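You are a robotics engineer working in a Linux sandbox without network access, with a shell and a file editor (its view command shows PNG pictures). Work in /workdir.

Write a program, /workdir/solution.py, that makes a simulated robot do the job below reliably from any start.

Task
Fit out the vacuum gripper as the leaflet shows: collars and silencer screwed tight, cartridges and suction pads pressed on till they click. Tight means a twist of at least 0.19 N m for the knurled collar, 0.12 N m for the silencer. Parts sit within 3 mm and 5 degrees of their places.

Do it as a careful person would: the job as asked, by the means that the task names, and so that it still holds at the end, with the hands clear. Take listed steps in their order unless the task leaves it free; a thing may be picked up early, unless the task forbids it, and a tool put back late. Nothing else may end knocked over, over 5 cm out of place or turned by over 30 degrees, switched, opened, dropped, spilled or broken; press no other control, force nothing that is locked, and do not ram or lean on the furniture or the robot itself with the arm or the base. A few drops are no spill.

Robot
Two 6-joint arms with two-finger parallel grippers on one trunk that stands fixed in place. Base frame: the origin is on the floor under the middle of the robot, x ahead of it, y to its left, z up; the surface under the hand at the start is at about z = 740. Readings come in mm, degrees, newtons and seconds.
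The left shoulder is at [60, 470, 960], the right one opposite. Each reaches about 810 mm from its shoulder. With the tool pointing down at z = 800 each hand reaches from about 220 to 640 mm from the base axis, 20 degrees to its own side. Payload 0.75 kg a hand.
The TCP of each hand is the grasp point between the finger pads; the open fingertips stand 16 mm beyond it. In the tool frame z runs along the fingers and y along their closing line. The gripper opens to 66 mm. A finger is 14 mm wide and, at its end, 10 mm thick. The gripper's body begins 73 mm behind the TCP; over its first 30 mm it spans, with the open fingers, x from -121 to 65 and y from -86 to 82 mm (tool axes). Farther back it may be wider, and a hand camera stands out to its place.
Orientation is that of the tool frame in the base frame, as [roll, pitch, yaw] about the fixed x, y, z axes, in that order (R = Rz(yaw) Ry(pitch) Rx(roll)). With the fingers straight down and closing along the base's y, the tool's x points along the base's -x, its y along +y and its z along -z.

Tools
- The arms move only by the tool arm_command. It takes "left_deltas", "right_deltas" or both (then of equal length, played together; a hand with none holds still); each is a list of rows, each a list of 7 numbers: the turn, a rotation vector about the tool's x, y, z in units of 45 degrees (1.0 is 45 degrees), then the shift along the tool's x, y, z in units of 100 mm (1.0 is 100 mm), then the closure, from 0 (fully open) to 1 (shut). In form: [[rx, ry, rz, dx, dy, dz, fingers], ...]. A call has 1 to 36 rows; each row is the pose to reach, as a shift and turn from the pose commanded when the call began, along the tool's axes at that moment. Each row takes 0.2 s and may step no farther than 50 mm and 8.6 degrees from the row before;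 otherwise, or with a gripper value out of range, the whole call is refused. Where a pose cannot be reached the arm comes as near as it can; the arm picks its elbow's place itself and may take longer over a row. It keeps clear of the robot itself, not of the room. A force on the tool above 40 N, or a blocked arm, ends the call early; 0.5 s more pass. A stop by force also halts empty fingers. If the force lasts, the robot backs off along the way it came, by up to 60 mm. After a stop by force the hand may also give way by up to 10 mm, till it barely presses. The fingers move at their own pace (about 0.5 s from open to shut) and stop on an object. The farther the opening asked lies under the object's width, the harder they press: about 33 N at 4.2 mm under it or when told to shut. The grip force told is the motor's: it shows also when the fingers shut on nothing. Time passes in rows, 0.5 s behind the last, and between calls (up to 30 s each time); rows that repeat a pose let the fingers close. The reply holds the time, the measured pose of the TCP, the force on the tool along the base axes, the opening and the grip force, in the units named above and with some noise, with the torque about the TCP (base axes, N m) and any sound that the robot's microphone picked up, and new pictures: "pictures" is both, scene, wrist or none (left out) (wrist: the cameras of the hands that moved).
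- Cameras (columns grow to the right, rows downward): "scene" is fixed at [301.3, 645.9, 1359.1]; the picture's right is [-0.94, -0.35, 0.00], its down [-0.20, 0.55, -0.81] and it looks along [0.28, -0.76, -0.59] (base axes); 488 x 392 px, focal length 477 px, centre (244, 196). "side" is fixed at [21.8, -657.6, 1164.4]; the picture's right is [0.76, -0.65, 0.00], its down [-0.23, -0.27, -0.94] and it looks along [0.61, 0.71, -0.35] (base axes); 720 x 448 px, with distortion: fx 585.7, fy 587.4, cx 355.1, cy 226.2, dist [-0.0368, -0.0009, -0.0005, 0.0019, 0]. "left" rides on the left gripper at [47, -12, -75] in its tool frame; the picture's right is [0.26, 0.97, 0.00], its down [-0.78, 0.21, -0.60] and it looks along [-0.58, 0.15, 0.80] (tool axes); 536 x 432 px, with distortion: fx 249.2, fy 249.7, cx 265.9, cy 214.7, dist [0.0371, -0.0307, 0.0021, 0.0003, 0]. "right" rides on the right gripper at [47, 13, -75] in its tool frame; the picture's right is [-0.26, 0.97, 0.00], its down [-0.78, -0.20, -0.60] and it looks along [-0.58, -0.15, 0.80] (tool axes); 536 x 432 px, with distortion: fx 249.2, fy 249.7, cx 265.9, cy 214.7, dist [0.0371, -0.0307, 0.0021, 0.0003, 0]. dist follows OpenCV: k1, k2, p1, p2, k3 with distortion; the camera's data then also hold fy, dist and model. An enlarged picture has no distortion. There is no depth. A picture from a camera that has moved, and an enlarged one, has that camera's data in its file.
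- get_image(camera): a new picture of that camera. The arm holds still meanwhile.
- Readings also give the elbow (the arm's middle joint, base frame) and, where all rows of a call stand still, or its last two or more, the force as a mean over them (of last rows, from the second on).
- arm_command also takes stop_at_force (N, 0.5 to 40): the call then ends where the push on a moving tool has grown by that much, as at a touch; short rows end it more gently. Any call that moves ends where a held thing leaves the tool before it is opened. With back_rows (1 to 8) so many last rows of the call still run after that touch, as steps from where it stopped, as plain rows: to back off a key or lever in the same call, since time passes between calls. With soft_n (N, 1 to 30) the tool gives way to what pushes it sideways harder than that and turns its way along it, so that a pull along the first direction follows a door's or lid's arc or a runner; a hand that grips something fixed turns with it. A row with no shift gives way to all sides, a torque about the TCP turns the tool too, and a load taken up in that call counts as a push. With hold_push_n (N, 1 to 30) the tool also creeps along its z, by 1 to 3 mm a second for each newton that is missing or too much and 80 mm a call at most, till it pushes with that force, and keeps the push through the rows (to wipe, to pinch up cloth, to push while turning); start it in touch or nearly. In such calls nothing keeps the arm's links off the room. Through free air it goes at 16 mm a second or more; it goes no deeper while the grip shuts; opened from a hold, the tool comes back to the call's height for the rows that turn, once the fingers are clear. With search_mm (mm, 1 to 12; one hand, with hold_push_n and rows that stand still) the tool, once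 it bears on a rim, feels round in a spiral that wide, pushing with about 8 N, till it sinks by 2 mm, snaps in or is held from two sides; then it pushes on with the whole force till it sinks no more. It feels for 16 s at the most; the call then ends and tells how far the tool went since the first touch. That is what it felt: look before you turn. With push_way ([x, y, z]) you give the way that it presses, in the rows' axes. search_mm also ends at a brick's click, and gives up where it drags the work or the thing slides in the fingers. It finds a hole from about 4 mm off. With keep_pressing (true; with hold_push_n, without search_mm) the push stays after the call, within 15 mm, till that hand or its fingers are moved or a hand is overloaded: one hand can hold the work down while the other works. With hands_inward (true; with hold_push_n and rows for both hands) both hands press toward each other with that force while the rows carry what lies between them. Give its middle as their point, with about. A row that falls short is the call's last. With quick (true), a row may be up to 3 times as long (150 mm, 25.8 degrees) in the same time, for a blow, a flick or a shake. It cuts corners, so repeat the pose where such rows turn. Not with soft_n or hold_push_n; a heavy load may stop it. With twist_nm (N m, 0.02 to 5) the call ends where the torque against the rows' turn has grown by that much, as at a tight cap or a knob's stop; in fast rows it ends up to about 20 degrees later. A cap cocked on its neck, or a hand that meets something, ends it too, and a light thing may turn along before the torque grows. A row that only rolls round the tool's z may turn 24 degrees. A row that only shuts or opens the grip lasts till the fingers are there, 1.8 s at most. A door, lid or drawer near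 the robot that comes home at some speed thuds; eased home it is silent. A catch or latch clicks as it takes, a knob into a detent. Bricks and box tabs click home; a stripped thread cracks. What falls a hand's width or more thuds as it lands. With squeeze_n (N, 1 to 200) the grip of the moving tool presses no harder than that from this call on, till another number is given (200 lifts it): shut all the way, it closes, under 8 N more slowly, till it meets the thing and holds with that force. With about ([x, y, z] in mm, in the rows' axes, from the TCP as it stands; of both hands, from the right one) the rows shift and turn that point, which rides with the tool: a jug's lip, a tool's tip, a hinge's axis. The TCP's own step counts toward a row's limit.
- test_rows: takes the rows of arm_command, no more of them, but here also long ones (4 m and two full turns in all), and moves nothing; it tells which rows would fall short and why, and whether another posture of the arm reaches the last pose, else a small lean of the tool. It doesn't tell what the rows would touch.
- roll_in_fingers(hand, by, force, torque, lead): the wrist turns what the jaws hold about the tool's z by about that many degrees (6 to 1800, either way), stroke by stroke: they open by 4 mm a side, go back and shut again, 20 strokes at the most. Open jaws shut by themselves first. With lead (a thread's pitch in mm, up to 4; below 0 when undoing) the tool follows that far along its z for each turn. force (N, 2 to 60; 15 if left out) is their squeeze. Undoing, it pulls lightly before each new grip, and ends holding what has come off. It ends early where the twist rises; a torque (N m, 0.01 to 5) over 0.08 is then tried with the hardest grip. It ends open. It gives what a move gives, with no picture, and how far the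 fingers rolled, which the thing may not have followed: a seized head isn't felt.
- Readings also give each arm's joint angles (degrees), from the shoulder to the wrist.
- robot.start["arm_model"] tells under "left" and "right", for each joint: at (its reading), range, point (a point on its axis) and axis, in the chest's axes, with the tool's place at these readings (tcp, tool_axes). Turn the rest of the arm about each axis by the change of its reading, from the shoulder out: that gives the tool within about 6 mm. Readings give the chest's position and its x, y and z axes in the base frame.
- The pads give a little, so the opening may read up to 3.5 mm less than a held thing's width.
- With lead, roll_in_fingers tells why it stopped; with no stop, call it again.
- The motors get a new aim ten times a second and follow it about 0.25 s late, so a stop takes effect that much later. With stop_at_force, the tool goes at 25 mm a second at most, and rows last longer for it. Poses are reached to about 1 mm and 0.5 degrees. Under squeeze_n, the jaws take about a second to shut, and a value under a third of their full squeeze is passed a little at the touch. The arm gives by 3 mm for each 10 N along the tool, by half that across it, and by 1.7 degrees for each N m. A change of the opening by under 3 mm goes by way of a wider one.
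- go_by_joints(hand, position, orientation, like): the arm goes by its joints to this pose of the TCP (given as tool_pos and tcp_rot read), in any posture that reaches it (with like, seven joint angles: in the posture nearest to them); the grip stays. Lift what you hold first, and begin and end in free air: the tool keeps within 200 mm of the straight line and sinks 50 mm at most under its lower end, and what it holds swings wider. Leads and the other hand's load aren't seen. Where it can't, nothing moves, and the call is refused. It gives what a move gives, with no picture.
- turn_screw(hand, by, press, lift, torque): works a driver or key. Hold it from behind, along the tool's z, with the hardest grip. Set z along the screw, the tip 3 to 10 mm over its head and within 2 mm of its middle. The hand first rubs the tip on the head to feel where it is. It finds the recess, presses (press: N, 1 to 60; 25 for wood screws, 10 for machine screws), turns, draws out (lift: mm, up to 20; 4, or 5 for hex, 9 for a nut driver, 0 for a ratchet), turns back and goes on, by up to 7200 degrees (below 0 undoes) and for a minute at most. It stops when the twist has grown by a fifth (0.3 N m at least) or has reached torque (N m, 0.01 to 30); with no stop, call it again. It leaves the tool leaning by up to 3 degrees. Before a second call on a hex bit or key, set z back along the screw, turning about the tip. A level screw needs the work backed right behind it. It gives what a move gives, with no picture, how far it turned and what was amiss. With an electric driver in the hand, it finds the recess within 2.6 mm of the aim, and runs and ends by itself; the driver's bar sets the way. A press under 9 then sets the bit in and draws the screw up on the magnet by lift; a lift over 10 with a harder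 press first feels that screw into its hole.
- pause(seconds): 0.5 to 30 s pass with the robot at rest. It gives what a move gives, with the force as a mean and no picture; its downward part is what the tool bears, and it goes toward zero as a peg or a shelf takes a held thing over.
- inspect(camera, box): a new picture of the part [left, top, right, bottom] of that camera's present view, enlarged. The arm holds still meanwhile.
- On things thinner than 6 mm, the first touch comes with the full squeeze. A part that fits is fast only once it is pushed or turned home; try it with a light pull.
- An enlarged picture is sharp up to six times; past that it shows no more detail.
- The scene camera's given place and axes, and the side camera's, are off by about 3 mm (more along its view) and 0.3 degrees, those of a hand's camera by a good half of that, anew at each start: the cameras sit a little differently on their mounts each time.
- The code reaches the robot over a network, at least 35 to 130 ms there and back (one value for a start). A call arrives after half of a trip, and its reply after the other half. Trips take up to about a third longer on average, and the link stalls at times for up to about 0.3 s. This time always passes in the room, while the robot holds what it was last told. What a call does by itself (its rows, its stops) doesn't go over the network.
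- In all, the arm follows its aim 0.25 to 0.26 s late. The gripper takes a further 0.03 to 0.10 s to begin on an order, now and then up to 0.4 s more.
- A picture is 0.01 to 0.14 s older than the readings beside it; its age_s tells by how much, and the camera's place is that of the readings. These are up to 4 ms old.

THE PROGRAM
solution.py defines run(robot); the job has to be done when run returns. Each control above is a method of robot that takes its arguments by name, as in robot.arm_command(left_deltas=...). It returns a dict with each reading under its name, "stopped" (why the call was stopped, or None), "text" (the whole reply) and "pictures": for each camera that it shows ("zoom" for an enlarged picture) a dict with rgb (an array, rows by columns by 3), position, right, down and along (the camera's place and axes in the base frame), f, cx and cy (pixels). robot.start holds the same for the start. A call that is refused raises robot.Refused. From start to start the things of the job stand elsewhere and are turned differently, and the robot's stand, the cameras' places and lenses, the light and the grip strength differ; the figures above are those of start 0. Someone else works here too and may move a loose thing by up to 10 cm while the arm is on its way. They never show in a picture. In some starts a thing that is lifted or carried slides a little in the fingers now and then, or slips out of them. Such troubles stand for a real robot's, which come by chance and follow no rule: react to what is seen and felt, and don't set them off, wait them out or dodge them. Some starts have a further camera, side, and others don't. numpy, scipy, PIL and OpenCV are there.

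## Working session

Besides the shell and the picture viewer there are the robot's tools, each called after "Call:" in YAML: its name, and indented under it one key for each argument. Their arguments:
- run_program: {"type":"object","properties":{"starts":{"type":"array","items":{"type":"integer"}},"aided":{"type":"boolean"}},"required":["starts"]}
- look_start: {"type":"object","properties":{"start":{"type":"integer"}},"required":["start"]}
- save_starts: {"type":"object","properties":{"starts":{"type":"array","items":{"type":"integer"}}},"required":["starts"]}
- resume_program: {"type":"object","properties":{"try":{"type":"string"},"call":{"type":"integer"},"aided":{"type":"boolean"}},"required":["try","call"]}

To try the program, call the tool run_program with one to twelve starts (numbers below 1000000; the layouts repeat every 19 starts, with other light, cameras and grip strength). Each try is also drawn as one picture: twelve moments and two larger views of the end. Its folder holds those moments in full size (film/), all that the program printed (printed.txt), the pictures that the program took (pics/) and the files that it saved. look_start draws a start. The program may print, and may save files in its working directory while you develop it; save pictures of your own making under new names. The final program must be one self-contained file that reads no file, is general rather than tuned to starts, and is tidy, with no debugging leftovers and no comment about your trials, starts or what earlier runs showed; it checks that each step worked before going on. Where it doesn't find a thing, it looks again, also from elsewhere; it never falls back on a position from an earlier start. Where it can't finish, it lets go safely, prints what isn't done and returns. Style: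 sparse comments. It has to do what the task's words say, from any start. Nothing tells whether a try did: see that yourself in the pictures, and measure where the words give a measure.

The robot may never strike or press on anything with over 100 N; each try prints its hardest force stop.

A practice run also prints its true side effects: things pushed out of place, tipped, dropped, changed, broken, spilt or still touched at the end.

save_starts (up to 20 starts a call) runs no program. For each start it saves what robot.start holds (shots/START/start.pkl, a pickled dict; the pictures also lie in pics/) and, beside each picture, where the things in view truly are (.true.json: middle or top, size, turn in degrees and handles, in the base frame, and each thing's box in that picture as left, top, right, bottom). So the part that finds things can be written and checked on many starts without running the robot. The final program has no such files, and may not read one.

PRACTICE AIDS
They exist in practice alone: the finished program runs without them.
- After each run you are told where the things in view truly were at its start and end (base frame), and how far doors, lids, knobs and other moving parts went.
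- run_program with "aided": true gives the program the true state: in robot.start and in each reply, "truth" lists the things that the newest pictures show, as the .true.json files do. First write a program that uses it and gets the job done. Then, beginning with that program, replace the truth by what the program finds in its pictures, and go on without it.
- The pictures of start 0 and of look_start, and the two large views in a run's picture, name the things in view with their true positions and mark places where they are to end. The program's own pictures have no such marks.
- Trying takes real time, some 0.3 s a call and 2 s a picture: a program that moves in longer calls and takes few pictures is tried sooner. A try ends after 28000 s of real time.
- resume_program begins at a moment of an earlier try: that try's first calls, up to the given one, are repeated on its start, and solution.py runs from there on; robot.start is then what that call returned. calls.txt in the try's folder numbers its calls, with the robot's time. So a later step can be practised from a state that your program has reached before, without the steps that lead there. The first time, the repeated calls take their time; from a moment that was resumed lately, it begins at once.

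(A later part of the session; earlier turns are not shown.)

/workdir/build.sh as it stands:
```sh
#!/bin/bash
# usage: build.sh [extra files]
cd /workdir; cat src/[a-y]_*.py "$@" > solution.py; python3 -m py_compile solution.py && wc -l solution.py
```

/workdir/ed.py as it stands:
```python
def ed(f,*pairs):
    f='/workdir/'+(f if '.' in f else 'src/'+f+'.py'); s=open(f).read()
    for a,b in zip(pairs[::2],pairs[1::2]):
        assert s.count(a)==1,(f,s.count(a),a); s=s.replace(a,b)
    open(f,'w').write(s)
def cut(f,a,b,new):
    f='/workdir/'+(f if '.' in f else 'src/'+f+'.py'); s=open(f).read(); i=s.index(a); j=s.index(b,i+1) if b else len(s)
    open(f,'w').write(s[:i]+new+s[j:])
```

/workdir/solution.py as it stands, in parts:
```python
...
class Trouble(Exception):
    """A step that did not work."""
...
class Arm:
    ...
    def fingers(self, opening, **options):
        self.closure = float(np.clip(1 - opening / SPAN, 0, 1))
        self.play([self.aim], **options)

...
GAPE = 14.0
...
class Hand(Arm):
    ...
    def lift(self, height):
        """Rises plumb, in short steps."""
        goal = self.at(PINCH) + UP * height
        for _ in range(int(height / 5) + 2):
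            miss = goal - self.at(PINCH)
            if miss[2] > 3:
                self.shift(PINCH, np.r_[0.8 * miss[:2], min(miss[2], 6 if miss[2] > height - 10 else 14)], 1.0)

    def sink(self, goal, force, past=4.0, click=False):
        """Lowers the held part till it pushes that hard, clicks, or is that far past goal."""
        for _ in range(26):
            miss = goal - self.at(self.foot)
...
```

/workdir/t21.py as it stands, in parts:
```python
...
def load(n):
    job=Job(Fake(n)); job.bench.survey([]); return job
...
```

```bash
cd /workdir && python3 - <<'E'
import pickle,glob,numpy as np
m,L,_,E=pickle.load(open('runs/028_start7/log.pkl','rb'))
for n,name,k,r in L[80:104]:
    print(n,np.round(r['left_tool_pos'],1),r['left_wrist_force'],r['left_opening'],(r['stopped'] or '')[:30])
lows=[]
for f in glob.glob('runs/02[38]_*/log.pkl'):
    if '028_start7' in f: continue
    m,L,_,E=pickle.load(open(f,'rb'))
    for n,name,k,r in L:
        for s in('left','right'):
            d=k.get(s+'_deltas')
            if d and d[-1][6]==1 and 'twist_nm' not in k: lows.append((r[s+'_wrist_force'][2],f[5:16],n,len(d)))
lows.sort(); print(len(lows),lows[:12])
E
```

```text
81 [ 295.  -116.4  849.9] [-0.8, 2.6, 2.5] 33.9 
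82 [ 295.  -116.1  846.2] [-0.5, 3.4, 2.1] 33.9 
83 [ 292.2 -116.1  846.5] [-1.5, 4.8, 3.7] 22.5 
84 [ 291.9 -115.9  846.7] [3.4, -9.4, -9.8] 22.6 
85 [ 291.7 -114.6  846.4] [7.6, -16.5, -19.2] 22.5 
86 [ 291.6 -114.5  846.5] [7.8, -19.9, -21.8] 21.8 
87 [ 291.5 -114.5  846.5] [9.3, -23.7, -24.6] 21.8 
88 [ 291.4 -114.4  846.6] [9.7, -24.8, -24.4] 21.8 
89 [ 291.4 -114.5  846.6] [9.7, -24.3, -24.1] 21.8 
90 [ 291.6 -114.6  846.4] [2.3, -5.5, -4.4] 21.8 stopped in row 2 (left hand): 
91 [ 291.7 -114.6  846.4] [2.1, -3.7, -1.6] 21.8 
92 [ 291.4 -114.5  846.6] [9.8, -17.5, -16.5] 21.8 
93 [ 291.2 -114.2  846.8] [10.5, -25.1, -24.7] 22.2 
94 [ 291.4 -114.4  846.7] [1.7, -4.5, -4.5] 22.3 stopped in row 2 (left hand): 
95 [ 291.5 -114.4  846.7] [1.8, -4.1, -3.0] 22.3 
96 [ 291.3 -114.3  846.9] [7.5, -17.8, -18.0] 22.3 
97 [ 292.  -115.7  847.4] [11.0, -25.0, -22.2] 22.3 
98 [ 292.1 -115.8  847.4] [3.4, -5.3, -4.7] 22.2 stopped in row 2 (left hand): 
99 [ 292.2 -115.9  847.4] [2.0, -4.9, -2.2] 22.2 
100 [ 292.  -115.8  847.6] [7.7, -18.6, -18.0] 22.2 
101 [ 291.9 -115.6  847.7] [9.6, -25.2, -20.8] 22.2 
102 [ 290.9 -113.4  847.8] [11.7, -27.3, -24.6] 22.3 
103 [ 291.1 -113.6  847.6] [1.4, -4.6, -3.8] 22.2 stopped in row 2 (left hand): 
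104 [ 291.1 -113.6  847.6] [1.5, -2.3, -1.8] 22.2 
6199 [(-9.4, '028_start9/', 185, 2), (-8.3, '023_start23', 114, 2), (-8.2, '023_start26', 130, 2), (-8.0, '028_start9/', 187, 2), (-7.2, '023_start34', 755, 2), (-6.7, '023_start24', 1066, 2), (-6.6, '028_start17', 192, 2), (-6.5, '028_start9/', 85, 2), (-6.4, '023_start23', 769, 2), (-6.4, '023_start29', 1114, 2), (-6.4, '028_start1/', 168, 2), (-6.3, '023_start21', 817, 2)]
```

```bash
cd /workdir && python3 - <<'E'
from ed import *
ed('i_hand','''        """Rises plumb, in short steps."""
''','''        """Rises plumb, in short steps. It lets go of a part that holds fast."""
''','''min(miss[2], 6 if miss[2] > height - 10 else 14)], 1.0)
''','''min(miss[2], 6 if miss[2] > height - 10 else 14)], 1.0)
            if self.held and self.push < -16:
                self.fingers(self.opening + GAPE)
                raise Trouble("the %s holds fast" % self.held.kind)
''')
E
./build.sh; awk 'length>120' solution.py; python3 -m pyflakes solution.py 2>/dev/null; diff -r src_024 src | grep -E '^[<>]' | head -150 | cut -c1-130 | grep '^>' ; rm -rf src_029; cp -r src src_029
```

```text
1938 solution.py
>     ends_alike: bool = False
>     "sleeve": Part(19, 22, 6, 48, 0, 0, high=13, hue=BLUE, ends_alike=True, topples=12),
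>                    ends_alike=True, topples=28),
>     ways = [(HERE, [0.0])] + [(spec.upside_down, [0.0])] * (not spec.ends_alike)
>         self.fumbles, self.either_end = 0, False
>         part.either_end = PARTS[part.kind].ends_alike
> BACKS = (0, 14, 28)
>             A = stance(bench, arm, part, start, grip, 25, best[0] - base, BACKS)
>     if slant(pose) > 45:
>         plans = [[leaning], [spec.lying, leaning]]
>     else:
>         plans = [[spec.lying, leaning], [spec.lying], [spec.upside_down, spec.lying]]
> 
>     def ends(arm, start, rest, places):
>         usable = [grip for _, grip in grips(part, start, rest)
>                   if stance(bench, arm, part, start, grip, 25, backs=BACKS).pose is not None]
>         for place, turn in product(places, (90, -90, 150, -150, 45, -45, 0) if slant(rest) > 1 else (0,)):
>             end = flat(*place[:2], bearing(arm, place) + turn * DEG, TABLE) @ rest
>             if any(stance(bench, arm, part, end, grip, 14).pose is not None for grip in usable):
>                 yield place, end
> 
>     arms = sorted(arms, key=lambda arm: arm.distance(pose[:3, 3]))
>     for (rest, *later), arm, start in product(plans, arms, [pose] + [pose @ spec.upside_down] * part.either_end):
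>         for place, end in ends(arm, start, rest, sorted(spots, key=lambda p: abs(arm.distance(p) - 520))[:12:2]):
>             if all(next(ends(arm, end, then, [place]), None) for then in later):
>         """Rises plumb, in short steps. It lets go of a part that holds fast."""
>             if self.held and self.push < -16:
>                 self.fingers(self.opening + GAPE)
>                 raise Trouble("the %s holds fast" % self.held.kind)
>         """Lifts the held part off its pin or post, and out from under the fixture if it stands there."""
>         low = extent(self.held, self.pose @ self.hold)[0] - TABLE
>         self.lift(22 if low < TOP - 5 else max(TOP + 58 - low, 22))
>         self.part, self.looks = None, 0
>         self.turned = self.home = self.done = False
> 
>     @property
>     def slid(self):
>         """Whether the part has come down over its thread without being turned, as an upside-down collar does."""
>         spec = PARTS[self.kind]
>         return spec.ends_alike and not self.turned and self.part.place[2, 3] - TOP < (spec.rest + spec.home) / 2
>             seat.turned = False
>         seat.turned = True
>         seat.turned = self.alone(hand).screw(seat.part)
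>         self.check(seat, hand, seat.turned)
>         if not seat.turned:
>             raise Trouble("the %s does not come tight" % seat.kind)
> 
>     def turn_over(self, seat):
>         """Takes off a part that its thread does not catch. Should it hold fast after all, it is screwed next."""
>         part, seat.part, seat.turned = seat.part, None, True
>         self.report("the %s is upside down" % seat.kind)
>         self.bench.things.remove(part)
>         self.bench.put(part, part.pose @ PARTS[seat.kind].upside_down)
>         part.either_end = False
>         self.fetch(seat)
>         elif not PARTS[seat.kind].pitch:
>         elif seat.slid:
>             self.turn_over(seat)
>         else:
>             self.tighten(seat)
>         for _ in range(50):
```

Call:
run_program:
  starts: [48,49,50,51,52,53,54,55,56,57,58,59]

```text
start 48: the program ran to its end; ended at 1936 s after 1150 calls; force stops 0; side effects: none; picture: runs/029_start48/film.png
truly, at the start (base frame, mm): spacer sleeve middle [675.0, 238.0, 765.0], turned 70.0 degrees; spacer sleeve middle [654.0, 182.0, 765.0], turned 70.0 degrees; spacer sleeve middle [623.0, 257.0, 765.0], turned 70.0 degrees; spacer sleeve middle [602.0, 201.0, 765.0], turned 70.0 degrees; knurled collar middle [570.0, 277.0, 760.0], turned 70.0 degrees; large suction pad middle [521.0, -210.0, 772.0], turned 92.0 degrees; knurled collar middle [549.0, 221.0, 760.0], turned 70.0 degrees; large suction pad middle [449.0, -284.0, 772.0], turned 92.0 degrees; knurled collar middle [518.0, 296.0, 760.0], turned 70.0 degrees; small suction pad middle [523.0, -282.0, 772.0], turned 92.0 degrees; knurled collar middle [497.0, 240.0, 760.0], turned 70.0 degrees; small suction pad middle [447.0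, -212.0, 772.0], turned 92.0 degrees; silencer middle [606.0, -243.0, 784.0], turned 92.0 degrees; ejector cartridge middle [604.0, -195.0, 771.0], turned 92.0 degrees; filter cartridge middle [607.0, -291.0, 768.0], turned 92.0 degrees; brown mailer front wall middle [405.0, -670.0, 741.0], turned to 0.0 degrees (shut 90.0, open 0.0)
truly, at the end (base frame, mm): spacer sleeve middle [560.0, -69.0, 815.0], turned 38.0 degrees; spacer sleeve middle [460.0, -68.0, 815.0], turned 37.0 degrees; spacer sleeve middle [460.0, 108.0, 815.0], turned 48.0 degrees; spacer sleeve middle [560.0, 108.0, 815.0], turned 73.0 degrees; knurled collar middle [560.0, -68.0, 832.0], turned -41.0 degrees; large suction pad middle [460.0, 108.0, 859.0], turned 152.0 degrees; large suction pad middle [560.0, 108.0, 858.0], turned -180.0 degrees; knurled collar middle [460.0, 108.0, 832.0], turned 36.0 degrees; small suction pad middle [560.0, -68.0, 858.0], turned 110.0 degrees; knurled collar middle [560.0, 108.0, 832.0], turned 50.0 degrees; small suction pad middle [460.0, -68.0, 858.0], turned 104.0 degrees; silencer middle [510.0, 20.0, 822.0], turned -80.0 degrees; ejector cartridge middle [510.0, 64.0, 809.0], turned 131.0 degrees; filter cartridge middle [510.0, -24.0, 806.0], turned 122.0 degrees; brown mailer front wall middle [405.0, -670.0, 741.0], turned to 0.0 degrees (shut 90.0, open 0.0); brown mailer left front ear middle [407.0, -565.0, 741.0], turned to -0.0 degrees (shut 90.0, open 0.0)
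truly, parts that move: brown mailer front wall turns from 90 (shut) to 0 (open) degrees: 0 at the start, 0 to 0 on the way, 0 at the end; brown mailer left front ear turns from 90 (shut) to 0 (open) degrees: -0 at the start, -0 to -0 on the way, -0 at the end
all parts are fitted

start 49: the program ran to its end; ended at 1798 s after 1022 calls; force stops 0; side effects: none; picture: runs/029_start49/film.png
truly, at the start (base frame, mm): spacer sleeve middle [594.0, 179.0, 765.0], turned 58.0 degrees; spacer sleeve middle [563.0, 128.0, 765.0], turned 58.0 degrees; spacer sleeve middle [547.0, 209.0, 765.0], turned 58.0 degrees; spacer sleeve middle [515.0, 157.0, 765.0], turned 58.0 degrees; knurled collar middle [499.0, 238.0, 760.0], turned 58.0 degrees; large suction pad middle [526.0, -129.0, 772.0], turned 79.0 degrees; knurled collar middle [468.0, 187.0, 760.0], turned 58.0 degrees; large suction pad middle [439.0, -186.0, 772.0], turned 79.0 degrees; knurled collar middle [451.0, 267.0, 760.0], turned 58.0 degrees; small suction pad middle [512.0, -199.0, 772.0], turned 79.0 degrees; knurled collar middle [420.0, 216.0, 760.0], turned 58.0 degrees; small suction pad middle [453.0, -115.0, 772.0], turned 79.0 degrees; silencer middle [601.0, -180.0, 784.0], turned 79.0 degrees; ejector cartridge middle [610.0, -133.0, 771.0], turned 79.0 degrees; filter cartridge middle [592.0, -227.0, 768.0], turned 79.0 degrees; brown mailer front wall middle [406.0, -670.0, 741.0], turned to 0.0 degrees (shut 90.0, open 0.0)
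truly, at the end (base frame, mm): spacer sleeve middle [460.0, -68.0, 815.0], turned 33.0 degrees; spacer sleeve middle [560.0, -67.0, 815.0], turned 95.0 degrees; spacer sleeve middle [560.0, 108.0, 815.0], turned 55.0 degrees; spacer sleeve middle [460.0, 108.0, 815.0], turned 107.0 degrees; knurled collar middle [560.0, -68.0, 832.0], turned -40.0 degrees; large suction pad middle [460.0, 108.0, 858.0], turned 75.0 degrees; knurled collar middle [460.0, -68.0, 832.0], turned 5.0 degrees; large suction pad middle [560.0, 108.0, 858.0], turned 175.0 degrees; knurled collar middle [460.0, 108.0, 832.0], turned 32.0 degrees; small suction pad middle [460.0, -68.0, 858.0], turned 94.0 degrees; knurled collar middle [560.0, 108.0, 832.0], turned 45.0 degrees; small suction pad middle [560.0, -68.0, 858.0], turned 73.0 degrees; silencer middle [510.0, 20.0, 822.0], turned 99.0 degrees; ejector cartridge middle [510.0, 64.0, 809.0], turned 98.0 degrees; filter cartridge middle [510.0, -24.0, 806.0], turned 99.0 degrees; brown mailer front wall middle [406.0, -670.0, 741.0], turned to 0.0 degrees (shut 90.0, open 0.0)
truly, parts that move: brown mailer front wall turns from 90 (shut) to 0 (open) degrees: 0 at the start, 0 to 0 on the way, 0 at the end
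all parts are fitted

start 50: the program ran to its end; ended at 1611 s after 953 calls; force stops 0; side effects: none; picture: runs/029_start50/film.png
truly, at the start (base frame, mm): spacer sleeve middle [546.0, 281.0, 765.0], turned 69.0 degrees; spacer sleeve middle [525.0, 225.0, 765.0], turned 69.0 degrees; spacer sleeve middle [493.0, 301.0, 765.0], turned 69.0 degrees; spacer sleeve middle [472.0, 244.0, 765.0], turned 69.0 degrees; knurled collar middle [441.0, 320.0, 760.0], turned 69.0 degrees; large suction pad middle [514.0, -95.0, 772.0], turned 67.0 degrees; knurled collar middle [420.0, 264.0, 760.0], turned 69.0 degrees; large suction pad middle [418.0, -133.0, 772.0], turned 67.0 degrees; knurled collar middle [388.0, 340.0, 760.0], turned 69.0 degrees; small suction pad middle [486.0, -162.0, 772.0], turned 67.0 degrees; knurled collar middle [367.0, 284.0, 760.0], turned 69.0 degrees; small suction pad middle [445.0, -67.0, 772.0], turned 67.0 degrees; silencer middle [577.0, -161.0, 784.0], turned 67.0 degrees; ejector cartridge middle [596.0, -116.0, 771.0], turned 67.0 degrees; filter cartridge middle [559.0, -205.0, 768.0], turned 67.0 degrees; sleeve board middle [457.0, 282.0, 750.0], turned -111.0 degrees
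truly, at the end (base frame, mm): spacer sleeve middle [360.0, 208.0, 815.0], turned 48.0 degrees; spacer sleeve middle [460.0, 208.0, 815.0], turned 65.0 degrees; spacer sleeve middle [460.0, 32.0, 815.0], turned 61.0 degrees; spacer sleeve middle [360.0, 32.0, 815.0], turned 125.0 degrees; knurled collar middle [360.0, 208.0, 832.0], turned 33.0 degrees; large suction pad middle [360.0, 208.0, 858.0], turned 129.0 degrees; knurled collar middle [360.0, 32.0, 832.0], turned 92.0 degrees; large suction pad middle [460.0, 208.0, 858.0], turned 134.0 degrees; knurled collar middle [460.0, 208.0, 832.0], turned 43.0 degrees; small suction pad middle [360.0, 32.0, 858.0], turned 90.0 degrees; knurled collar middle [460.0, 32.0, 832.0], turned 45.0 degrees; small suction pad middle [461.0, 32.0, 858.0], turned 73.0 degrees; silencer middle [410.0, 120.0, 822.0], turned 71.0 degrees; ejector cartridge middle [410.0, 164.0, 809.0], turned 105.0 degrees; filter cartridge middle [410.0, 76.0, 806.0], turned 96.0 degrees; brown mailer right front ear middle [307.0, -675.0, 741.0], turned to -0.0 degrees (shut 90.0, open 0.0)
truly, parts that move: brown mailer right front ear turns from 90 (shut) to 0 (open) degrees: -0 at the start, -0 to -0 on the way, -0 at the end
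all parts are fitted

start 51: the program ran to its end; ended at 1983 s after 1140 calls; force stops 0; side effects: none; picture: runs/029_start51/film.png
truly, at the start (base frame, mm): spacer sleeve middle [599.0, 285.0, 765.0], turned 120.0 degrees; spacer sleeve middle [629.0, 233.0, 765.0], turned 120.0 degrees; spacer sleeve middle [550.0, 257.0, 765.0], turned 120.0 degrees; spacer sleeve middle [581.0, 205.0, 765.0], turned 120.0 degrees; knurled collar middle [502.0, 229.0, 760.0], turned 120.0 degrees; large suction pad middle [561.0, -194.0, 772.0], turned 110.0 degrees; knurled collar middle [532.0, 177.0, 760.0], turned 120.0 degrees; large suction pad middle [516.0, -287.0, 772.0], turned 110.0 degrees; knurled collar middle [454.0, 201.0, 760.0], turned 120.0 degrees; small suction pad middle [586.0, -262.0, 772.0], turned 110.0 degrees; knurled collar middle [484.0, 149.0, 760.0], turned 120.0 degrees; small suction pad middle [492.0, -220.0, 772.0], turned 110.0 degrees; silencer middle [653.0, -200.0, 784.0], turned 110.0 degrees; ejector cartridge middle [636.0, -155.0, 771.0], turned 110.0 degrees; filter cartridge middle [669.0, -245.0, 768.0], turned 110.0 degrees; brown mailer front wall middle [405.0, -670.0, 741.0], turned to 0.0 degrees (shut 90.0, open 0.0)
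truly, at the end (base frame, mm): spacer sleeve middle [560.0, -68.0, 815.0], turned 93.0 degrees; spacer sleeve middle [460.0, -68.0, 815.0], turned 89.0 degrees; spacer sleeve middle [460.0, 108.0, 815.0], turned 102.0 degrees; spacer sleeve middle [560.0, 108.0, 815.0], turned 111.0 degrees; knurled collar middle [460.0, 108.0, 832.0], turned 99.0 degrees; large suction pad middle [460.0, 108.0, 858.0], turned -150.0 degrees; knurled collar middle [460.0, -68.0, 832.0], turned -43.0 degrees; large suction pad middle [560.0, 108.0, 858.0], turned -140.0 degrees; knurled collar middle [560.0, 108.0, 832.0], turned 109.0 degrees; small suction pad middle [460.0, -68.0, 858.0], turned 135.0 degrees; knurled collar middle [560.0, -68.0, 832.0], turned 153.0 degrees; small suction pad middle [560.0, -68.0, 858.0], turned 119.0 degrees; silencer middle [510.0, 20.0, 822.0], turned 132.0 degrees; ejector cartridge middle [510.0, 64.0, 809.0], turned 140.0 degrees; filter cartridge middle [510.0, -24.0, 806.0], turned 134.0 degrees; brown mailer front wall middle [405.0, -670.0, 741.0], turned to 0.0 degrees (shut 90.0, open 0.0)
truly, parts that move: brown mailer front wall turns from 90 (shut) to 0 (open) degrees: 0 at the start, 0 to 0 on the way, 0 at the end
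hitch: the large pad is not where it was
all parts are fitted

start 52: the program ran to its end; ended at 1954 s after 1056 calls; force stops 0; side effects: none; picture: runs/029_start52/film.png
truly, at the start (base frame, mm): spacer sleeve middle [596.0, 310.0, 765.0], turned 108.0 degrees; spacer sleeve middle [615.0, 253.0, 765.0], turned 108.0 degrees; spacer sleeve middle [543.0, 293.0, 765.0], turned 108.0 degrees; spacer sleeve middle [562.0, 236.0, 765.0], turned 108.0 degrees; knurled collar middle [490.0, 275.0, 760.0], turned 108.0 degrees; large suction pad middle [537.0, -140.0, 772.0], turned 90.0 degrees; knurled collar middle [509.0, 218.0, 760.0], turned 108.0 degrees; large suction pad middle [462.0, -211.0, 772.0], turned 90.0 degrees; knurled collar middle [437.0, 258.0, 760.0], turned 108.0 degrees; small suction pad middle [536.0, -212.0, 772.0], turned 90.0 degrees; knurled collar middle [455.0, 201.0, 760.0], turned 108.0 degrees; small suction pad middle [463.0, -139.0, 772.0], turned 90.0 degrees; silencer middle [621.0, -176.0, 784.0], turned 90.0 degrees; ejector cartridge middle [621.0, -128.0, 771.0], turned 90.0 degrees; filter cartridge middle [620.0, -224.0, 768.0], turned 90.0 degrees; brown mailer front wall middle [405.0, -670.0, 741.0], turned to 0.0 degrees (shut 90.0, open 0.0)
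truly, at the end (base frame, mm): spacer sleeve middle [560.0, -68.0, 815.0], turned 96.0 degrees; spacer sleeve middle [460.0, -68.0, 815.0], turned 60.0 degrees; spacer sleeve middle [460.0, 108.0, 815.0], turned 82.0 degrees; spacer sleeve middle [560.0, 108.0, 815.0], turned 96.0 degrees; knurled collar middle [560.0, 108.0, 832.0], turned 86.0 degrees; large suction pad middle [460.0, 108.0, 858.0], turned 146.0 degrees; knurled collar middle [460.0, -68.0, 832.0], turned 50.0 degrees; large suction pad middle [560.0, 108.0, 858.0], turned 180.0 degrees; knurled collar middle [560.0, -68.0, 832.0], turned 16.0 degrees; small suction pad middle [460.0, -68.0, 858.0], turned 106.0 degrees; knurled collar middle [460.0, 108.0, 832.0], turned 90.0 degrees; small suction pad middle [560.0, -68.0, 858.0], turned 90.0 degrees; silencer middle [510.0, 20.0, 822.0], turned 109.0 degrees; ejector cartridge middle [510.0, 64.0, 809.0], turned 118.0 degrees; filter cartridge middle [510.0, -24.0, 806.0], turned 111.0 degrees; brown mailer front wall middle [405.0, -670.0, 741.0], turned to 0.0 degrees (shut 90.0, open 0.0)
truly, parts that move: brown mailer front wall turns from 90 (shut) to 0 (open) degrees: 0 at the start, 0 to 0 on the way, 0 at the end
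all parts are fitted

start 53: the program ran to its end; ended at 1523 s after 901 calls; force stops 0; side effects: none; picture: runs/029_start53/film.png
truly, at the start (base frame, mm): spacer sleeve middle [455.0, 96.0, 765.0], turned 92.0 degrees; spacer sleeve middle [457.0, 36.0, 765.0], turned 92.0 degrees; spacer sleeve middle [399.0, 94.0, 765.0], turned 92.0 degrees; spacer sleeve middle [401.0, 34.0, 765.0], turned 92.0 degrees; knurled collar middle [343.0, 92.0, 760.0], turned 92.0 degrees; large suction pad middle [417.0, -293.0, 772.0], turned 112.0 degrees; knurled collar middle [345.0, 32.0, 760.0], turned 92.0 degrees; large suction pad middle [376.0, -388.0, 772.0], turned 112.0 degrees; knurled collar middle [287.0, 90.0, 760.0], turned 92.0 degrees; small suction pad middle [445.0, -360.0, 772.0], turned 112.0 degrees; knurled collar middle [289.0, 30.0, 760.0], turned 92.0 degrees; small suction pad middle [349.0, -322.0, 772.0], turned 112.0 degrees; silencer middle [509.0, -295.0, 784.0], turned 112.0 degrees; ejector cartridge middle [491.0, -250.0, 771.0], turned 112.0 degrees; filter cartridge middle [527.0, -339.0, 768.0], turned 112.0 degrees; sleeve board middle [372.0, 63.0, 750.0], turned -88.0 degrees
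truly, at the end (base frame, mm): spacer sleeve middle [310.0, -42.0, 815.0], turned 74.0 degrees; spacer sleeve middle [410.0, -218.0, 815.0], turned 106.0 degrees; spacer sleeve middle [310.0, -218.0, 815.0], turned 63.0 degrees; spacer sleeve middle [410.0, -42.0, 815.0], turned 58.0 degrees; knurled collar middle [310.0, -218.0, 832.0], turned 58.0 degrees; large suction pad middle [310.0, -42.0, 858.0], turned 105.0 degrees; knurled collar middle [410.0, -218.0, 832.0], turned 1.0 degrees; large suction pad middle [410.0, -41.0, 858.0], turned 150.0 degrees; knurled collar middle [310.0, -42.0, 832.0], turned 66.0 degrees; small suction pad middle [310.0, -218.0, 858.0], turned 143.0 degrees; knurled collar middle [410.0, -42.0, 832.0], turned 48.0 degrees; small suction pad middle [410.0, -218.0, 858.0], turned 121.0 degrees; silencer middle [360.0, -130.0, 822.0], turned 146.0 degrees; ejector cartridge middle [361.0, -85.0, 809.0], turned 138.0 degrees; filter cartridge middle [360.0, -174.0, 806.0], turned 158.0 degrees; brown mailer left front ear middle [257.0, -715.0, 741.0], turned to -0.0 degrees (shut 90.0, open 0.0)
truly, parts that move: brown mailer left front ear turns from 90 (shut) to 0 (open) degrees: -0 at the start, -0 to -0 on the way, -0 at the end
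all parts are fitted

start 54: the program ran to its end; ended at 1829 s after 1047 calls; force stops 0; side effects: none; picture: runs/029_start54/film.png
truly, at the start (base frame, mm): spacer sleeve middle [582.0, 257.0, 765.0], turned 69.0 degrees; spacer sleeve middle [560.0, 201.0, 765.0], turned 69.0 degrees; spacer sleeve middle [529.0, 277.0, 765.0], turned 69.0 degrees; spacer sleeve middle [508.0, 221.0, 765.0], turned 69.0 degrees; knurled collar middle [477.0, 297.0, 760.0], turned 69.0 degrees; large suction pad middle [526.0, -101.0, 772.0], turned 62.0 degrees; knurled collar middle [455.0, 241.0, 760.0], turned 69.0 degrees; large suction pad middle [427.0, -130.0, 772.0], turned 62.0 degrees; knurled collar middle [425.0, 318.0, 760.0], turned 69.0 degrees; small suction pad middle [492.0, -165.0, 772.0], turned 62.0 degrees; knurled collar middle [403.0, 262.0, 760.0], turned 69.0 degrees; small suction pad middle [460.0, -66.0, 772.0], turned 62.0 degrees; silencer middle [584.0, -172.0, 784.0], turned 62.0 degrees; ejector cartridge middle [606.0, -129.0, 771.0], turned 62.0 degrees; filter cartridge middle [561.0, -214.0, 768.0], turned 62.0 degrees; brown mailer right front ear middle [357.0, -725.0, 741.0], turned to -0.0 degrees (shut 90.0, open 0.0)
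truly, at the end (base frame, mm): spacer sleeve middle [410.0, 158.0, 815.0], turned 52.0 degrees; spacer sleeve middle [410.0, -18.0, 815.0], turned 110.0 degrees; spacer sleeve middle [510.0, 158.0, 815.0], turned 56.0 degrees; spacer sleeve middle [510.0, -18.0, 815.0], turned 65.0 degrees; knurled collar middle [410.0, -18.0, 832.0], turned 27.0 degrees; large suction pad middle [410.0, 158.0, 858.0], turned 71.0 degrees; knurled collar middle [510.0, -18.0, 832.0], turned 36.0 degrees; large suction pad middle [510.0, 158.0, 858.0], turned 154.0 degrees; knurled collar middle [410.0, 158.0, 832.0], turned 38.0 degrees; small suction pad middle [510.0, -18.0, 858.0], turned 74.0 degrees; knurled collar middle [510.0, 158.0, 832.0], turned 55.0 degrees; small suction pad middle [410.0, -18.0, 858.0], turned 29.0 degrees; silencer middle [460.0, 70.0, 822.0], turned 87.0 degrees; ejector cartridge middle [460.0, 114.0, 809.0], turned 82.0 degrees; filter cartridge middle [460.0, 26.0, 806.0], turned 87.0 degrees; brown mailer right front ear middle [357.0, -725.0, 741.0], turned to -0.0 degrees (shut 90.0, open 0.0)
truly, parts that move: brown mailer right front ear turns from 90 (shut) to 0 (open) degrees: -0 at the start, -0 to -0 on the way, -0 at the end; brown mailer front wall turns from 90 (shut) to 0 (open) degrees: 0 at the start, 0 to 0 on the way, 0 at the end
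hitch: the large pad is not where it was
all parts are fitted

start 55: the program ran to its end; ended at 2004 s after 1105 calls; force stops 0; side effects: none; picture: runs/029_start55/film.png
truly, at the start (base frame, mm): spacer sleeve middle [570.0, 211.0, 765.0], turned 81.0 degrees; spacer sleeve middle [561.0, 152.0, 765.0], turned 81.0 degrees; spacer sleeve middle [515.0, 220.0, 765.0], turned 81.0 degrees; spacer sleeve middle [506.0, 161.0, 765.0], turned 81.0 degrees; knurled collar middle [460.0, 229.0, 760.0], turned 81.0 degrees; large suction pad middle [597.0, -129.0, 772.0], turned 100.0 degrees; knurled collar middle [450.0, 169.0, 760.0], turned 81.0 degrees; large suction pad middle [536.0, -213.0, 772.0], turned 100.0 degrees; knurled collar middle [404.0, 237.0, 760.0], turned 81.0 degrees; small suction pad middle [609.0, -200.0, 772.0], turned 100.0 degrees; knurled collar middle [395.0, 178.0, 760.0], turned 81.0 degrees; small suction pad middle [524.0, -142.0, 772.0], turned 100.0 degrees; silencer middle [685.0, -151.0, 784.0], turned 100.0 degrees; ejector cartridge middle [677.0, -103.0, 771.0], turned 100.0 degrees; filter cartridge middle [694.0, -198.0, 768.0], turned 100.0 degrees; brown mailer front wall middle [405.0, -670.0, 741.0], turned to 0.0 degrees (shut 90.0, open 0.0)
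truly, at the end (base frame, mm): spacer sleeve middle [460.0, 108.0, 815.0], turned 65.0 degrees; spacer sleeve middle [460.0, -68.0, 815.0], turned 71.0 degrees; spacer sleeve middle [561.0, 108.0, 815.0], turned 77.0 degrees; spacer sleeve middle [560.0, -68.0, 815.0], turned 138.0 degrees; knurled collar middle [560.0, 108.0, 832.0], turned 65.0 degrees; large suction pad middle [560.0, 108.0, 858.0], turned 99.0 degrees; knurled collar middle [460.0, -68.0, 832.0], turned 30.0 degrees; large suction pad middle [377.0, 63.0, 757.0], turned -170.0 degrees; knurled collar middle [560.0, -68.0, 832.0], turned -5.0 degrees; small suction pad middle [560.0, -68.0, 858.0], turned 114.0 degrees; knurled collar middle [460.0, 108.0, 832.0], turned 64.0 degrees; small suction pad middle [460.0, -68.0, 858.0], turned 134.0 degrees; silencer middle [510.0, 20.0, 822.0], turned 126.0 degrees; ejector cartridge middle [510.0, 64.0, 809.0], turned 98.0 degrees; filter cartridge middle [510.0, -24.0, 806.0], turned 123.0 degrees; brown mailer front wall middle [405.0, -670.0, 741.0], turned to 0.0 degrees (shut 90.0, open 0.0)
truly, parts that move: brown mailer front wall turns from 90 (shut) to 0 (open) degrees: 0 at the start, 0 to 0 on the way, 0 at the end
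hitch: the large pad is not where it was
hitch: no large pad is to be found
hitch: no large pad is to be found
hitch: no large pad is to be found
hitch: no large pad is to be found
hitch: no large pad is to be found
hitch: no large pad is to be found
hitch: no large pad is to be found
hitch: no large pad is to be found
hitch: no large pad is to be found
hitch: no large pad is to be found
not done: large pad at (-50, 88)

start 56: the program ran to its end; ended at 1878 s after 1098 calls; force stops 0; side effects: none; picture: runs/029_start56/film.png
truly, at the start (base frame, mm): spacer sleeve middle [596.0, 297.0, 765.0], turned 120.0 degrees; spacer sleeve middle [626.0, 245.0, 765.0], turned 120.0 degrees; spacer sleeve middle [548.0, 270.0, 765.0], turned 120.0 degrees; spacer sleeve middle [577.0, 218.0, 765.0], turned 120.0 degrees; knurled collar middle [499.0, 242.0, 760.0], turned 120.0 degrees; large suction pad middle [520.0, -205.0, 772.0], turned 76.0 degrees; knurled collar middle [528.0, 190.0, 760.0], turned 120.0 degrees; large suction pad middle [430.0, -257.0, 772.0], turned 76.0 degrees; knurled collar middle [450.0, 215.0, 760.0], turned 120.0 degrees; small suction pad middle [502.0, -275.0, 772.0], turned 76.0 degrees; knurled collar middle [480.0, 162.0, 760.0], turned 120.0 degrees; small suction pad middle [448.0, -187.0, 772.0], turned 76.0 degrees; silencer middle [592.0, -261.0, 784.0], turned 76.0 degrees; ejector cartridge middle [604.0, -214.0, 771.0], turned 76.0 degrees; filter cartridge middle [581.0, -307.0, 768.0], turned 76.0 degrees; sleeve board middle [538.0, 230.0, 750.0], turned -60.0 degrees
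truly, at the end (base frame, mm): spacer sleeve middle [559.0, -68.0, 815.0], turned 107.0 degrees; spacer sleeve middle [460.0, -68.0, 815.0], turned 87.0 degrees; spacer sleeve middle [460.0, 108.0, 815.0], turned 100.0 degrees; spacer sleeve middle [560.0, 108.0, 815.0], turned 119.0 degrees; knurled collar middle [560.0, -68.0, 832.0], turned 26.0 degrees; large suction pad middle [460.0, 108.0, 858.0], turned 150.0 degrees; knurled collar middle [460.0, 108.0, 832.0], turned 55.0 degrees; large suction pad middle [560.0, 108.0, 858.0], turned 178.0 degrees; knurled collar middle [560.0, 108.0, 832.0], turned 109.0 degrees; small suction pad middle [460.0, -68.0, 858.0], turned 98.0 degrees; knurled collar middle [460.0, -68.0, 832.0], turned 115.0 degrees; small suction pad middle [560.0, -68.0, 858.0], turned 62.0 degrees; silencer middle [510.0, 20.0, 822.0], turned 106.0 degrees; ejector cartridge middle [510.0, 64.0, 809.0], turned 134.0 degrees; filter cartridge middle [510.0, -24.0, 806.0], turned 102.0 degrees; brown mailer front wall middle [405.0, -670.0, 741.0], turned to 0.0 degrees (shut 90.0, open 0.0)
truly, parts that move: brown mailer front wall turns from 90 (shut) to 0 (open) degrees: 0 at the start, 0 to 0 on the way, 0 at the end
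all parts are fitted

start 57: the program ran to its end; ended at 2044 s after 1171 calls; force stops 1, the hardest at 40 N; side effects: none; picture: runs/029_start57/film.png
truly, at the start (base frame, mm): spacer sleeve middle [654.0, 229.0, 765.0], turned 86.0 degrees; spacer sleeve middle [649.0, 169.0, 765.0], turned 86.0 degrees; spacer sleeve middle [598.0, 233.0, 765.0], turned 86.0 degrees; spacer sleeve middle [594.0, 173.0, 765.0], turned 86.0 degrees; knurled collar middle [542.0, 237.0, 760.0], turned 86.0 degrees; large suction pad middle [536.0, -201.0, 772.0], turned 79.0 degrees; knurled collar middle [538.0, 177.0, 760.0], turned 86.0 degrees; large suction pad middle [450.0, -257.0, 772.0], turned 79.0 degrees; knurled collar middle [486.0, 241.0, 760.0], turned 86.0 degrees; small suction pad middle [522.0, -272.0, 772.0], turned 79.0 degrees; knurled collar middle [482.0, 181.0, 760.0], turned 86.0 degrees; small suction pad middle [464.0, -186.0, 772.0], turned 79.0 degrees; silencer middle [612.0, -253.0, 784.0], turned 79.0 degrees; ejector cartridge middle [621.0, -206.0, 771.0], turned 79.0 degrees; filter cartridge middle [602.0, -300.0, 768.0], turned 79.0 degrees; pad board middle [533.0, -237.0, 753.0], turned -101.0 degrees
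truly, at the end (base frame, mm): spacer sleeve middle [560.0, -68.0, 815.0], turned 49.0 degrees; spacer sleeve middle [460.0, -68.0, 815.0], turned 75.0 degrees; spacer sleeve middle [560.0, 108.0, 815.0], turned 75.0 degrees; spacer sleeve middle [460.0, 108.0, 815.0], turned 97.0 degrees; knurled collar middle [460.0, -68.0, 832.0], turned 40.0 degrees; large suction pad middle [460.0, 108.0, 858.0], turned 154.0 degrees; knurled collar middle [560.0, -68.0, 832.0], turned 79.0 degrees; large suction pad middle [560.0, 108.0, 858.0], turned 162.0 degrees; knurled collar middle [460.0, 108.0, 832.0], turned 61.0 degrees; small suction pad middle [460.0, -68.0, 858.0], turned 101.0 degrees; knurled collar middle [560.0, 108.0, 832.0], turned 72.0 degrees; small suction pad middle [560.0, -68.0, 858.0], turned 77.0 degrees; silencer middle [510.0, 20.0, 822.0], turned 107.0 degrees; ejector cartridge middle [510.0, 64.0, 809.0], turned 96.0 degrees; filter cartridge middle [510.0, -24.0, 806.0], turned 106.0 degrees; brown mailer front wall middle [405.0, -670.0, 741.0], turned to 0.0 degrees (shut 90.0, open 0.0)
truly, parts that move: brown mailer front wall turns from 90 (shut) to 0 (open) degrees: 0 at the start, 0 to 0 on the way, 0 at the end
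hitch: stopped in row 1 (left hand): the force on the tool passed its limit at 40 N (the readings are from after the stop); the commanded pose is now the measured one
all parts are fitted

start 58: the program ran to its end; ended at 1504 s after 926 calls; force stops 0; side effects: none; picture: runs/029_start58/film.png
truly, at the start (base frame, mm): spacer sleeve middle [592.0, 151.0, 765.0], turned 58.0 degrees; spacer sleeve middle [560.0, 100.0, 765.0], turned 58.0 degrees; spacer sleeve middle [544.0, 180.0, 765.0], turned 58.0 degrees; spacer sleeve middle [512.0, 130.0, 765.0], turned 58.0 degrees; knurled collar middle [497.0, 210.0, 760.0], turned 58.0 degrees; large suction pad middle [494.0, -101.0, 772.0], turned 100.0 degrees; knurled collar middle [465.0, 159.0, 760.0], turned 58.0 degrees; large suction pad middle [434.0, -185.0, 772.0], turned 100.0 degrees; knurled collar middle [449.0, 240.0, 760.0], turned 58.0 degrees; small suction pad middle [507.0, -172.0, 772.0], turned 100.0 degrees; knurled collar middle [417.0, 189.0, 760.0], turned 58.0 degrees; small suction pad middle [421.0, -114.0, 772.0], turned 100.0 degrees; silencer middle [583.0, -122.0, 784.0], turned 100.0 degrees; ejector cartridge middle [575.0, -75.0, 771.0], turned 100.0 degrees; filter cartridge middle [592.0, -169.0, 768.0], turned 100.0 degrees; pad board middle [504.0, -136.0, 753.0], turned -80.0 degrees
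truly, at the end (base frame, mm): spacer sleeve middle [460.0, -68.0, 815.0], turned 39.0 degrees; spacer sleeve middle [361.0, -68.0, 815.0], turned 36.0 degrees; spacer sleeve middle [460.0, 108.0, 815.0], turned 47.0 degrees; spacer sleeve middle [360.0, 108.0, 815.0], turned -29.0 degrees; knurled collar middle [360.0, 108.0, 832.0], turned 17.0 degrees; large suction pad middle [360.0, 108.0, 858.0], turned 83.0 degrees; knurled collar middle [460.0, -68.0, 832.0], turned 46.0 degrees; large suction pad middle [460.0, 108.0, 858.0], turned 146.0 degrees; knurled collar middle [460.0, 108.0, 832.0], turned 34.0 degrees; small suction pad middle [461.0, -68.0, 858.0], turned 110.0 degrees; knurled collar middle [360.0, -68.0, 832.0], turned 35.0 degrees; small suction pad middle [360.0, -67.0, 858.0], turned 67.0 degrees; silencer middle [410.0, 20.0, 822.0], turned 125.0 degrees; ejector cartridge middle [410.0, 65.0, 810.0], turned 140.0 degrees; filter cartridge middle [410.0, -23.0, 806.0], turned 122.0 degrees; brown mailer front wall middle [306.0, -670.0, 741.0], turned to 0.0 degrees (shut 90.0, open 0.0)
truly, parts that move: brown mailer front wall turns from 90 (shut) to 0 (open) degrees: 0 at the start, 0 to 0 on the way, 0 at the end
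all parts are fitted

start 59: the program ran to its end; ended at 1968 s after 1098 calls; force stops 0; side effects: none; picture: runs/029_start59/film.png
truly, at the start (base frame, mm): spacer sleeve middle [633.0, 230.0, 765.0], turned 69.0 degrees; spacer sleeve middle [612.0, 174.0, 765.0], turned 69.0 degrees; spacer sleeve middle [581.0, 250.0, 765.0], turned 69.0 degrees; spacer sleeve middle [559.0, 194.0, 765.0], turned 69.0 degrees; knurled collar middle [529.0, 270.0, 760.0], turned 69.0 degrees; large suction pad middle [567.0, -155.0, 772.0], turned 101.0 degrees; knurled collar middle [507.0, 214.0, 760.0], turned 69.0 degrees; large suction pad middle [509.0, -241.0, 772.0], turned 101.0 degrees; knurled collar middle [476.0, 290.0, 760.0], turned 69.0 degrees; small suction pad middle [581.0, -226.0, 772.0], turned 101.0 degrees; knurled collar middle [455.0, 234.0, 760.0], turned 69.0 degrees; small suction pad middle [494.0, -170.0, 772.0], turned 101.0 degrees; silencer middle [656.0, -174.0, 784.0], turned 101.0 degrees; ejector cartridge middle [647.0, -127.0, 771.0], turned 101.0 degrees; filter cartridge middle [666.0, -221.0, 768.0], turned 101.0 degrees; sleeve board middle [544.0, 232.0, 750.0], turned -111.0 degrees
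truly, at the end (base frame, mm): spacer sleeve middle [560.0, -68.0, 815.0], turned 37.0 degrees; spacer sleeve middle [460.0, -68.0, 815.0], turned 58.0 degrees; spacer sleeve middle [460.0, 108.0, 815.0], turned 52.0 degrees; spacer sleeve middle [559.0, 109.0, 815.0], turned 53.0 degrees; knurled collar middle [560.0, -68.0, 832.0], turned 9.0 degrees; large suction pad middle [460.0, 108.0, 858.0], turned 160.0 degrees; knurled collar middle [460.0, -68.0, 832.0], turned 6.0 degrees; large suction pad middle [560.0, 108.0, 858.0], turned -173.0 degrees; knurled collar middle [460.0, 108.0, 832.0], turned 39.0 degrees; small suction pad middle [460.0, -68.0, 858.0], turned 122.0 degrees; knurled collar middle [560.0, 108.0, 832.0], turned 51.0 degrees; small suction pad middle [560.0, -67.0, 858.0], turned 105.0 degrees; silencer middle [510.0, 20.0, 822.0], turned 123.0 degrees; ejector cartridge middle [510.0, 64.0, 809.0], turned 114.0 degrees; filter cartridge middle [510.0, -24.0, 806.0], turned 124.0 degrees; brown mailer front wall middle [406.0, -670.0, 741.0], turned to 0.0 degrees (shut 90.0, open 0.0)
truly, parts that move: brown mailer front wall turns from 90 (shut) to 0 (open) degrees: 0 at the start, 0 to 0 on the way, 0 at the end
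hitch: the collar is not where it was
all parts are fitted
```

```bash
cd /workdir; ls; ls runs | tail -15; ls runs/029_start55; ls runs/029_start55/pics | wc -l; cat runs/029_start55/printed.txt; wc -l src/*
```

```text
G.pkl
__pycache__
base0.py
build.sh
calib_shapes.py
dev.py
drops.py
e0.py
e1.py
e10.py
e11.py
e12.py
e13.py
e14.py
e2.py
e3.py
e4.py
e5.py
e6.py
e7.py
e8.py
e9.py
ed.py
fastlay.py
final_024.py
hp.pkl
kin0.py
lib.py
mont.py
o1.txt
o2.txt
o38.txt
par.pkl
par2.pkl
pics
replay.py
runs
shots
showlog.py
sl.py
so.sh
solution.py
src
src_013
src_019
src_020
src_023
src_024
src_029
start0
t1.py
t10.py
t11.py
t12.py
t13.py
t14.py
t15.py
t16.py
t17.py
t18.py
t19.py
t2.py
t20.py
t21.py
t22.py
t23.py
t24.py
t25.py
t26.py
t27.py
t28.py
t29.py
t3.py
t30.py
t31.py
t32.py
t33.py
t34.py
t35.py
t36.py
t37.py
t38.py
t39.py
t4.py
t40.py
t41.py
t42.py
t43.py
t44.py
t45.py
t46.py
t47.py
t48.py
t49.py
t5.py
t50.py
t51.py
t52.py
t53.py
t54.py
t55.py
t56.py
t57.py
t58.py
t59.py
t6.py
t60.py
t7.py
t8.py
t9.py
tools.py
v
028_start4
028_start7
028_start9
029_start48
029_start49
029_start50
029_start51
029_start52
029_start53
029_start54
029_start55
029_start56
029_start57
029_start58
029_start59
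calls.txt
film
film.png
pics
printed.txt
solution.py
290
hitch: the large pad is not where it was
hitch: no large pad is to be found
hitch: no large pad is to be found
hitch: no large pad is to be found
hitch: no large pad is to be found
hitch: no large pad is to be found
hitch: no large pad is to be found
hitch: no large pad is to be found
hitch: no large pad is to be found
hitch: no large pad is to be found
hitch: no large pad is to be found
not done: large pad at (-50, 88)
   68 src/a_head.py
   99 src/b_shape.py
  195 src/c_model.py
  222 src/d_see.py
   48 src/e_hunt.py
  239 src/f_arm.py
  218 src/g_bench.py
  193 src/h_plan.py
   54 src/h_stray.py
  282 src/i_hand.py
  310 src/j_job.py
   10 src/y_run.py
 1938 total
```

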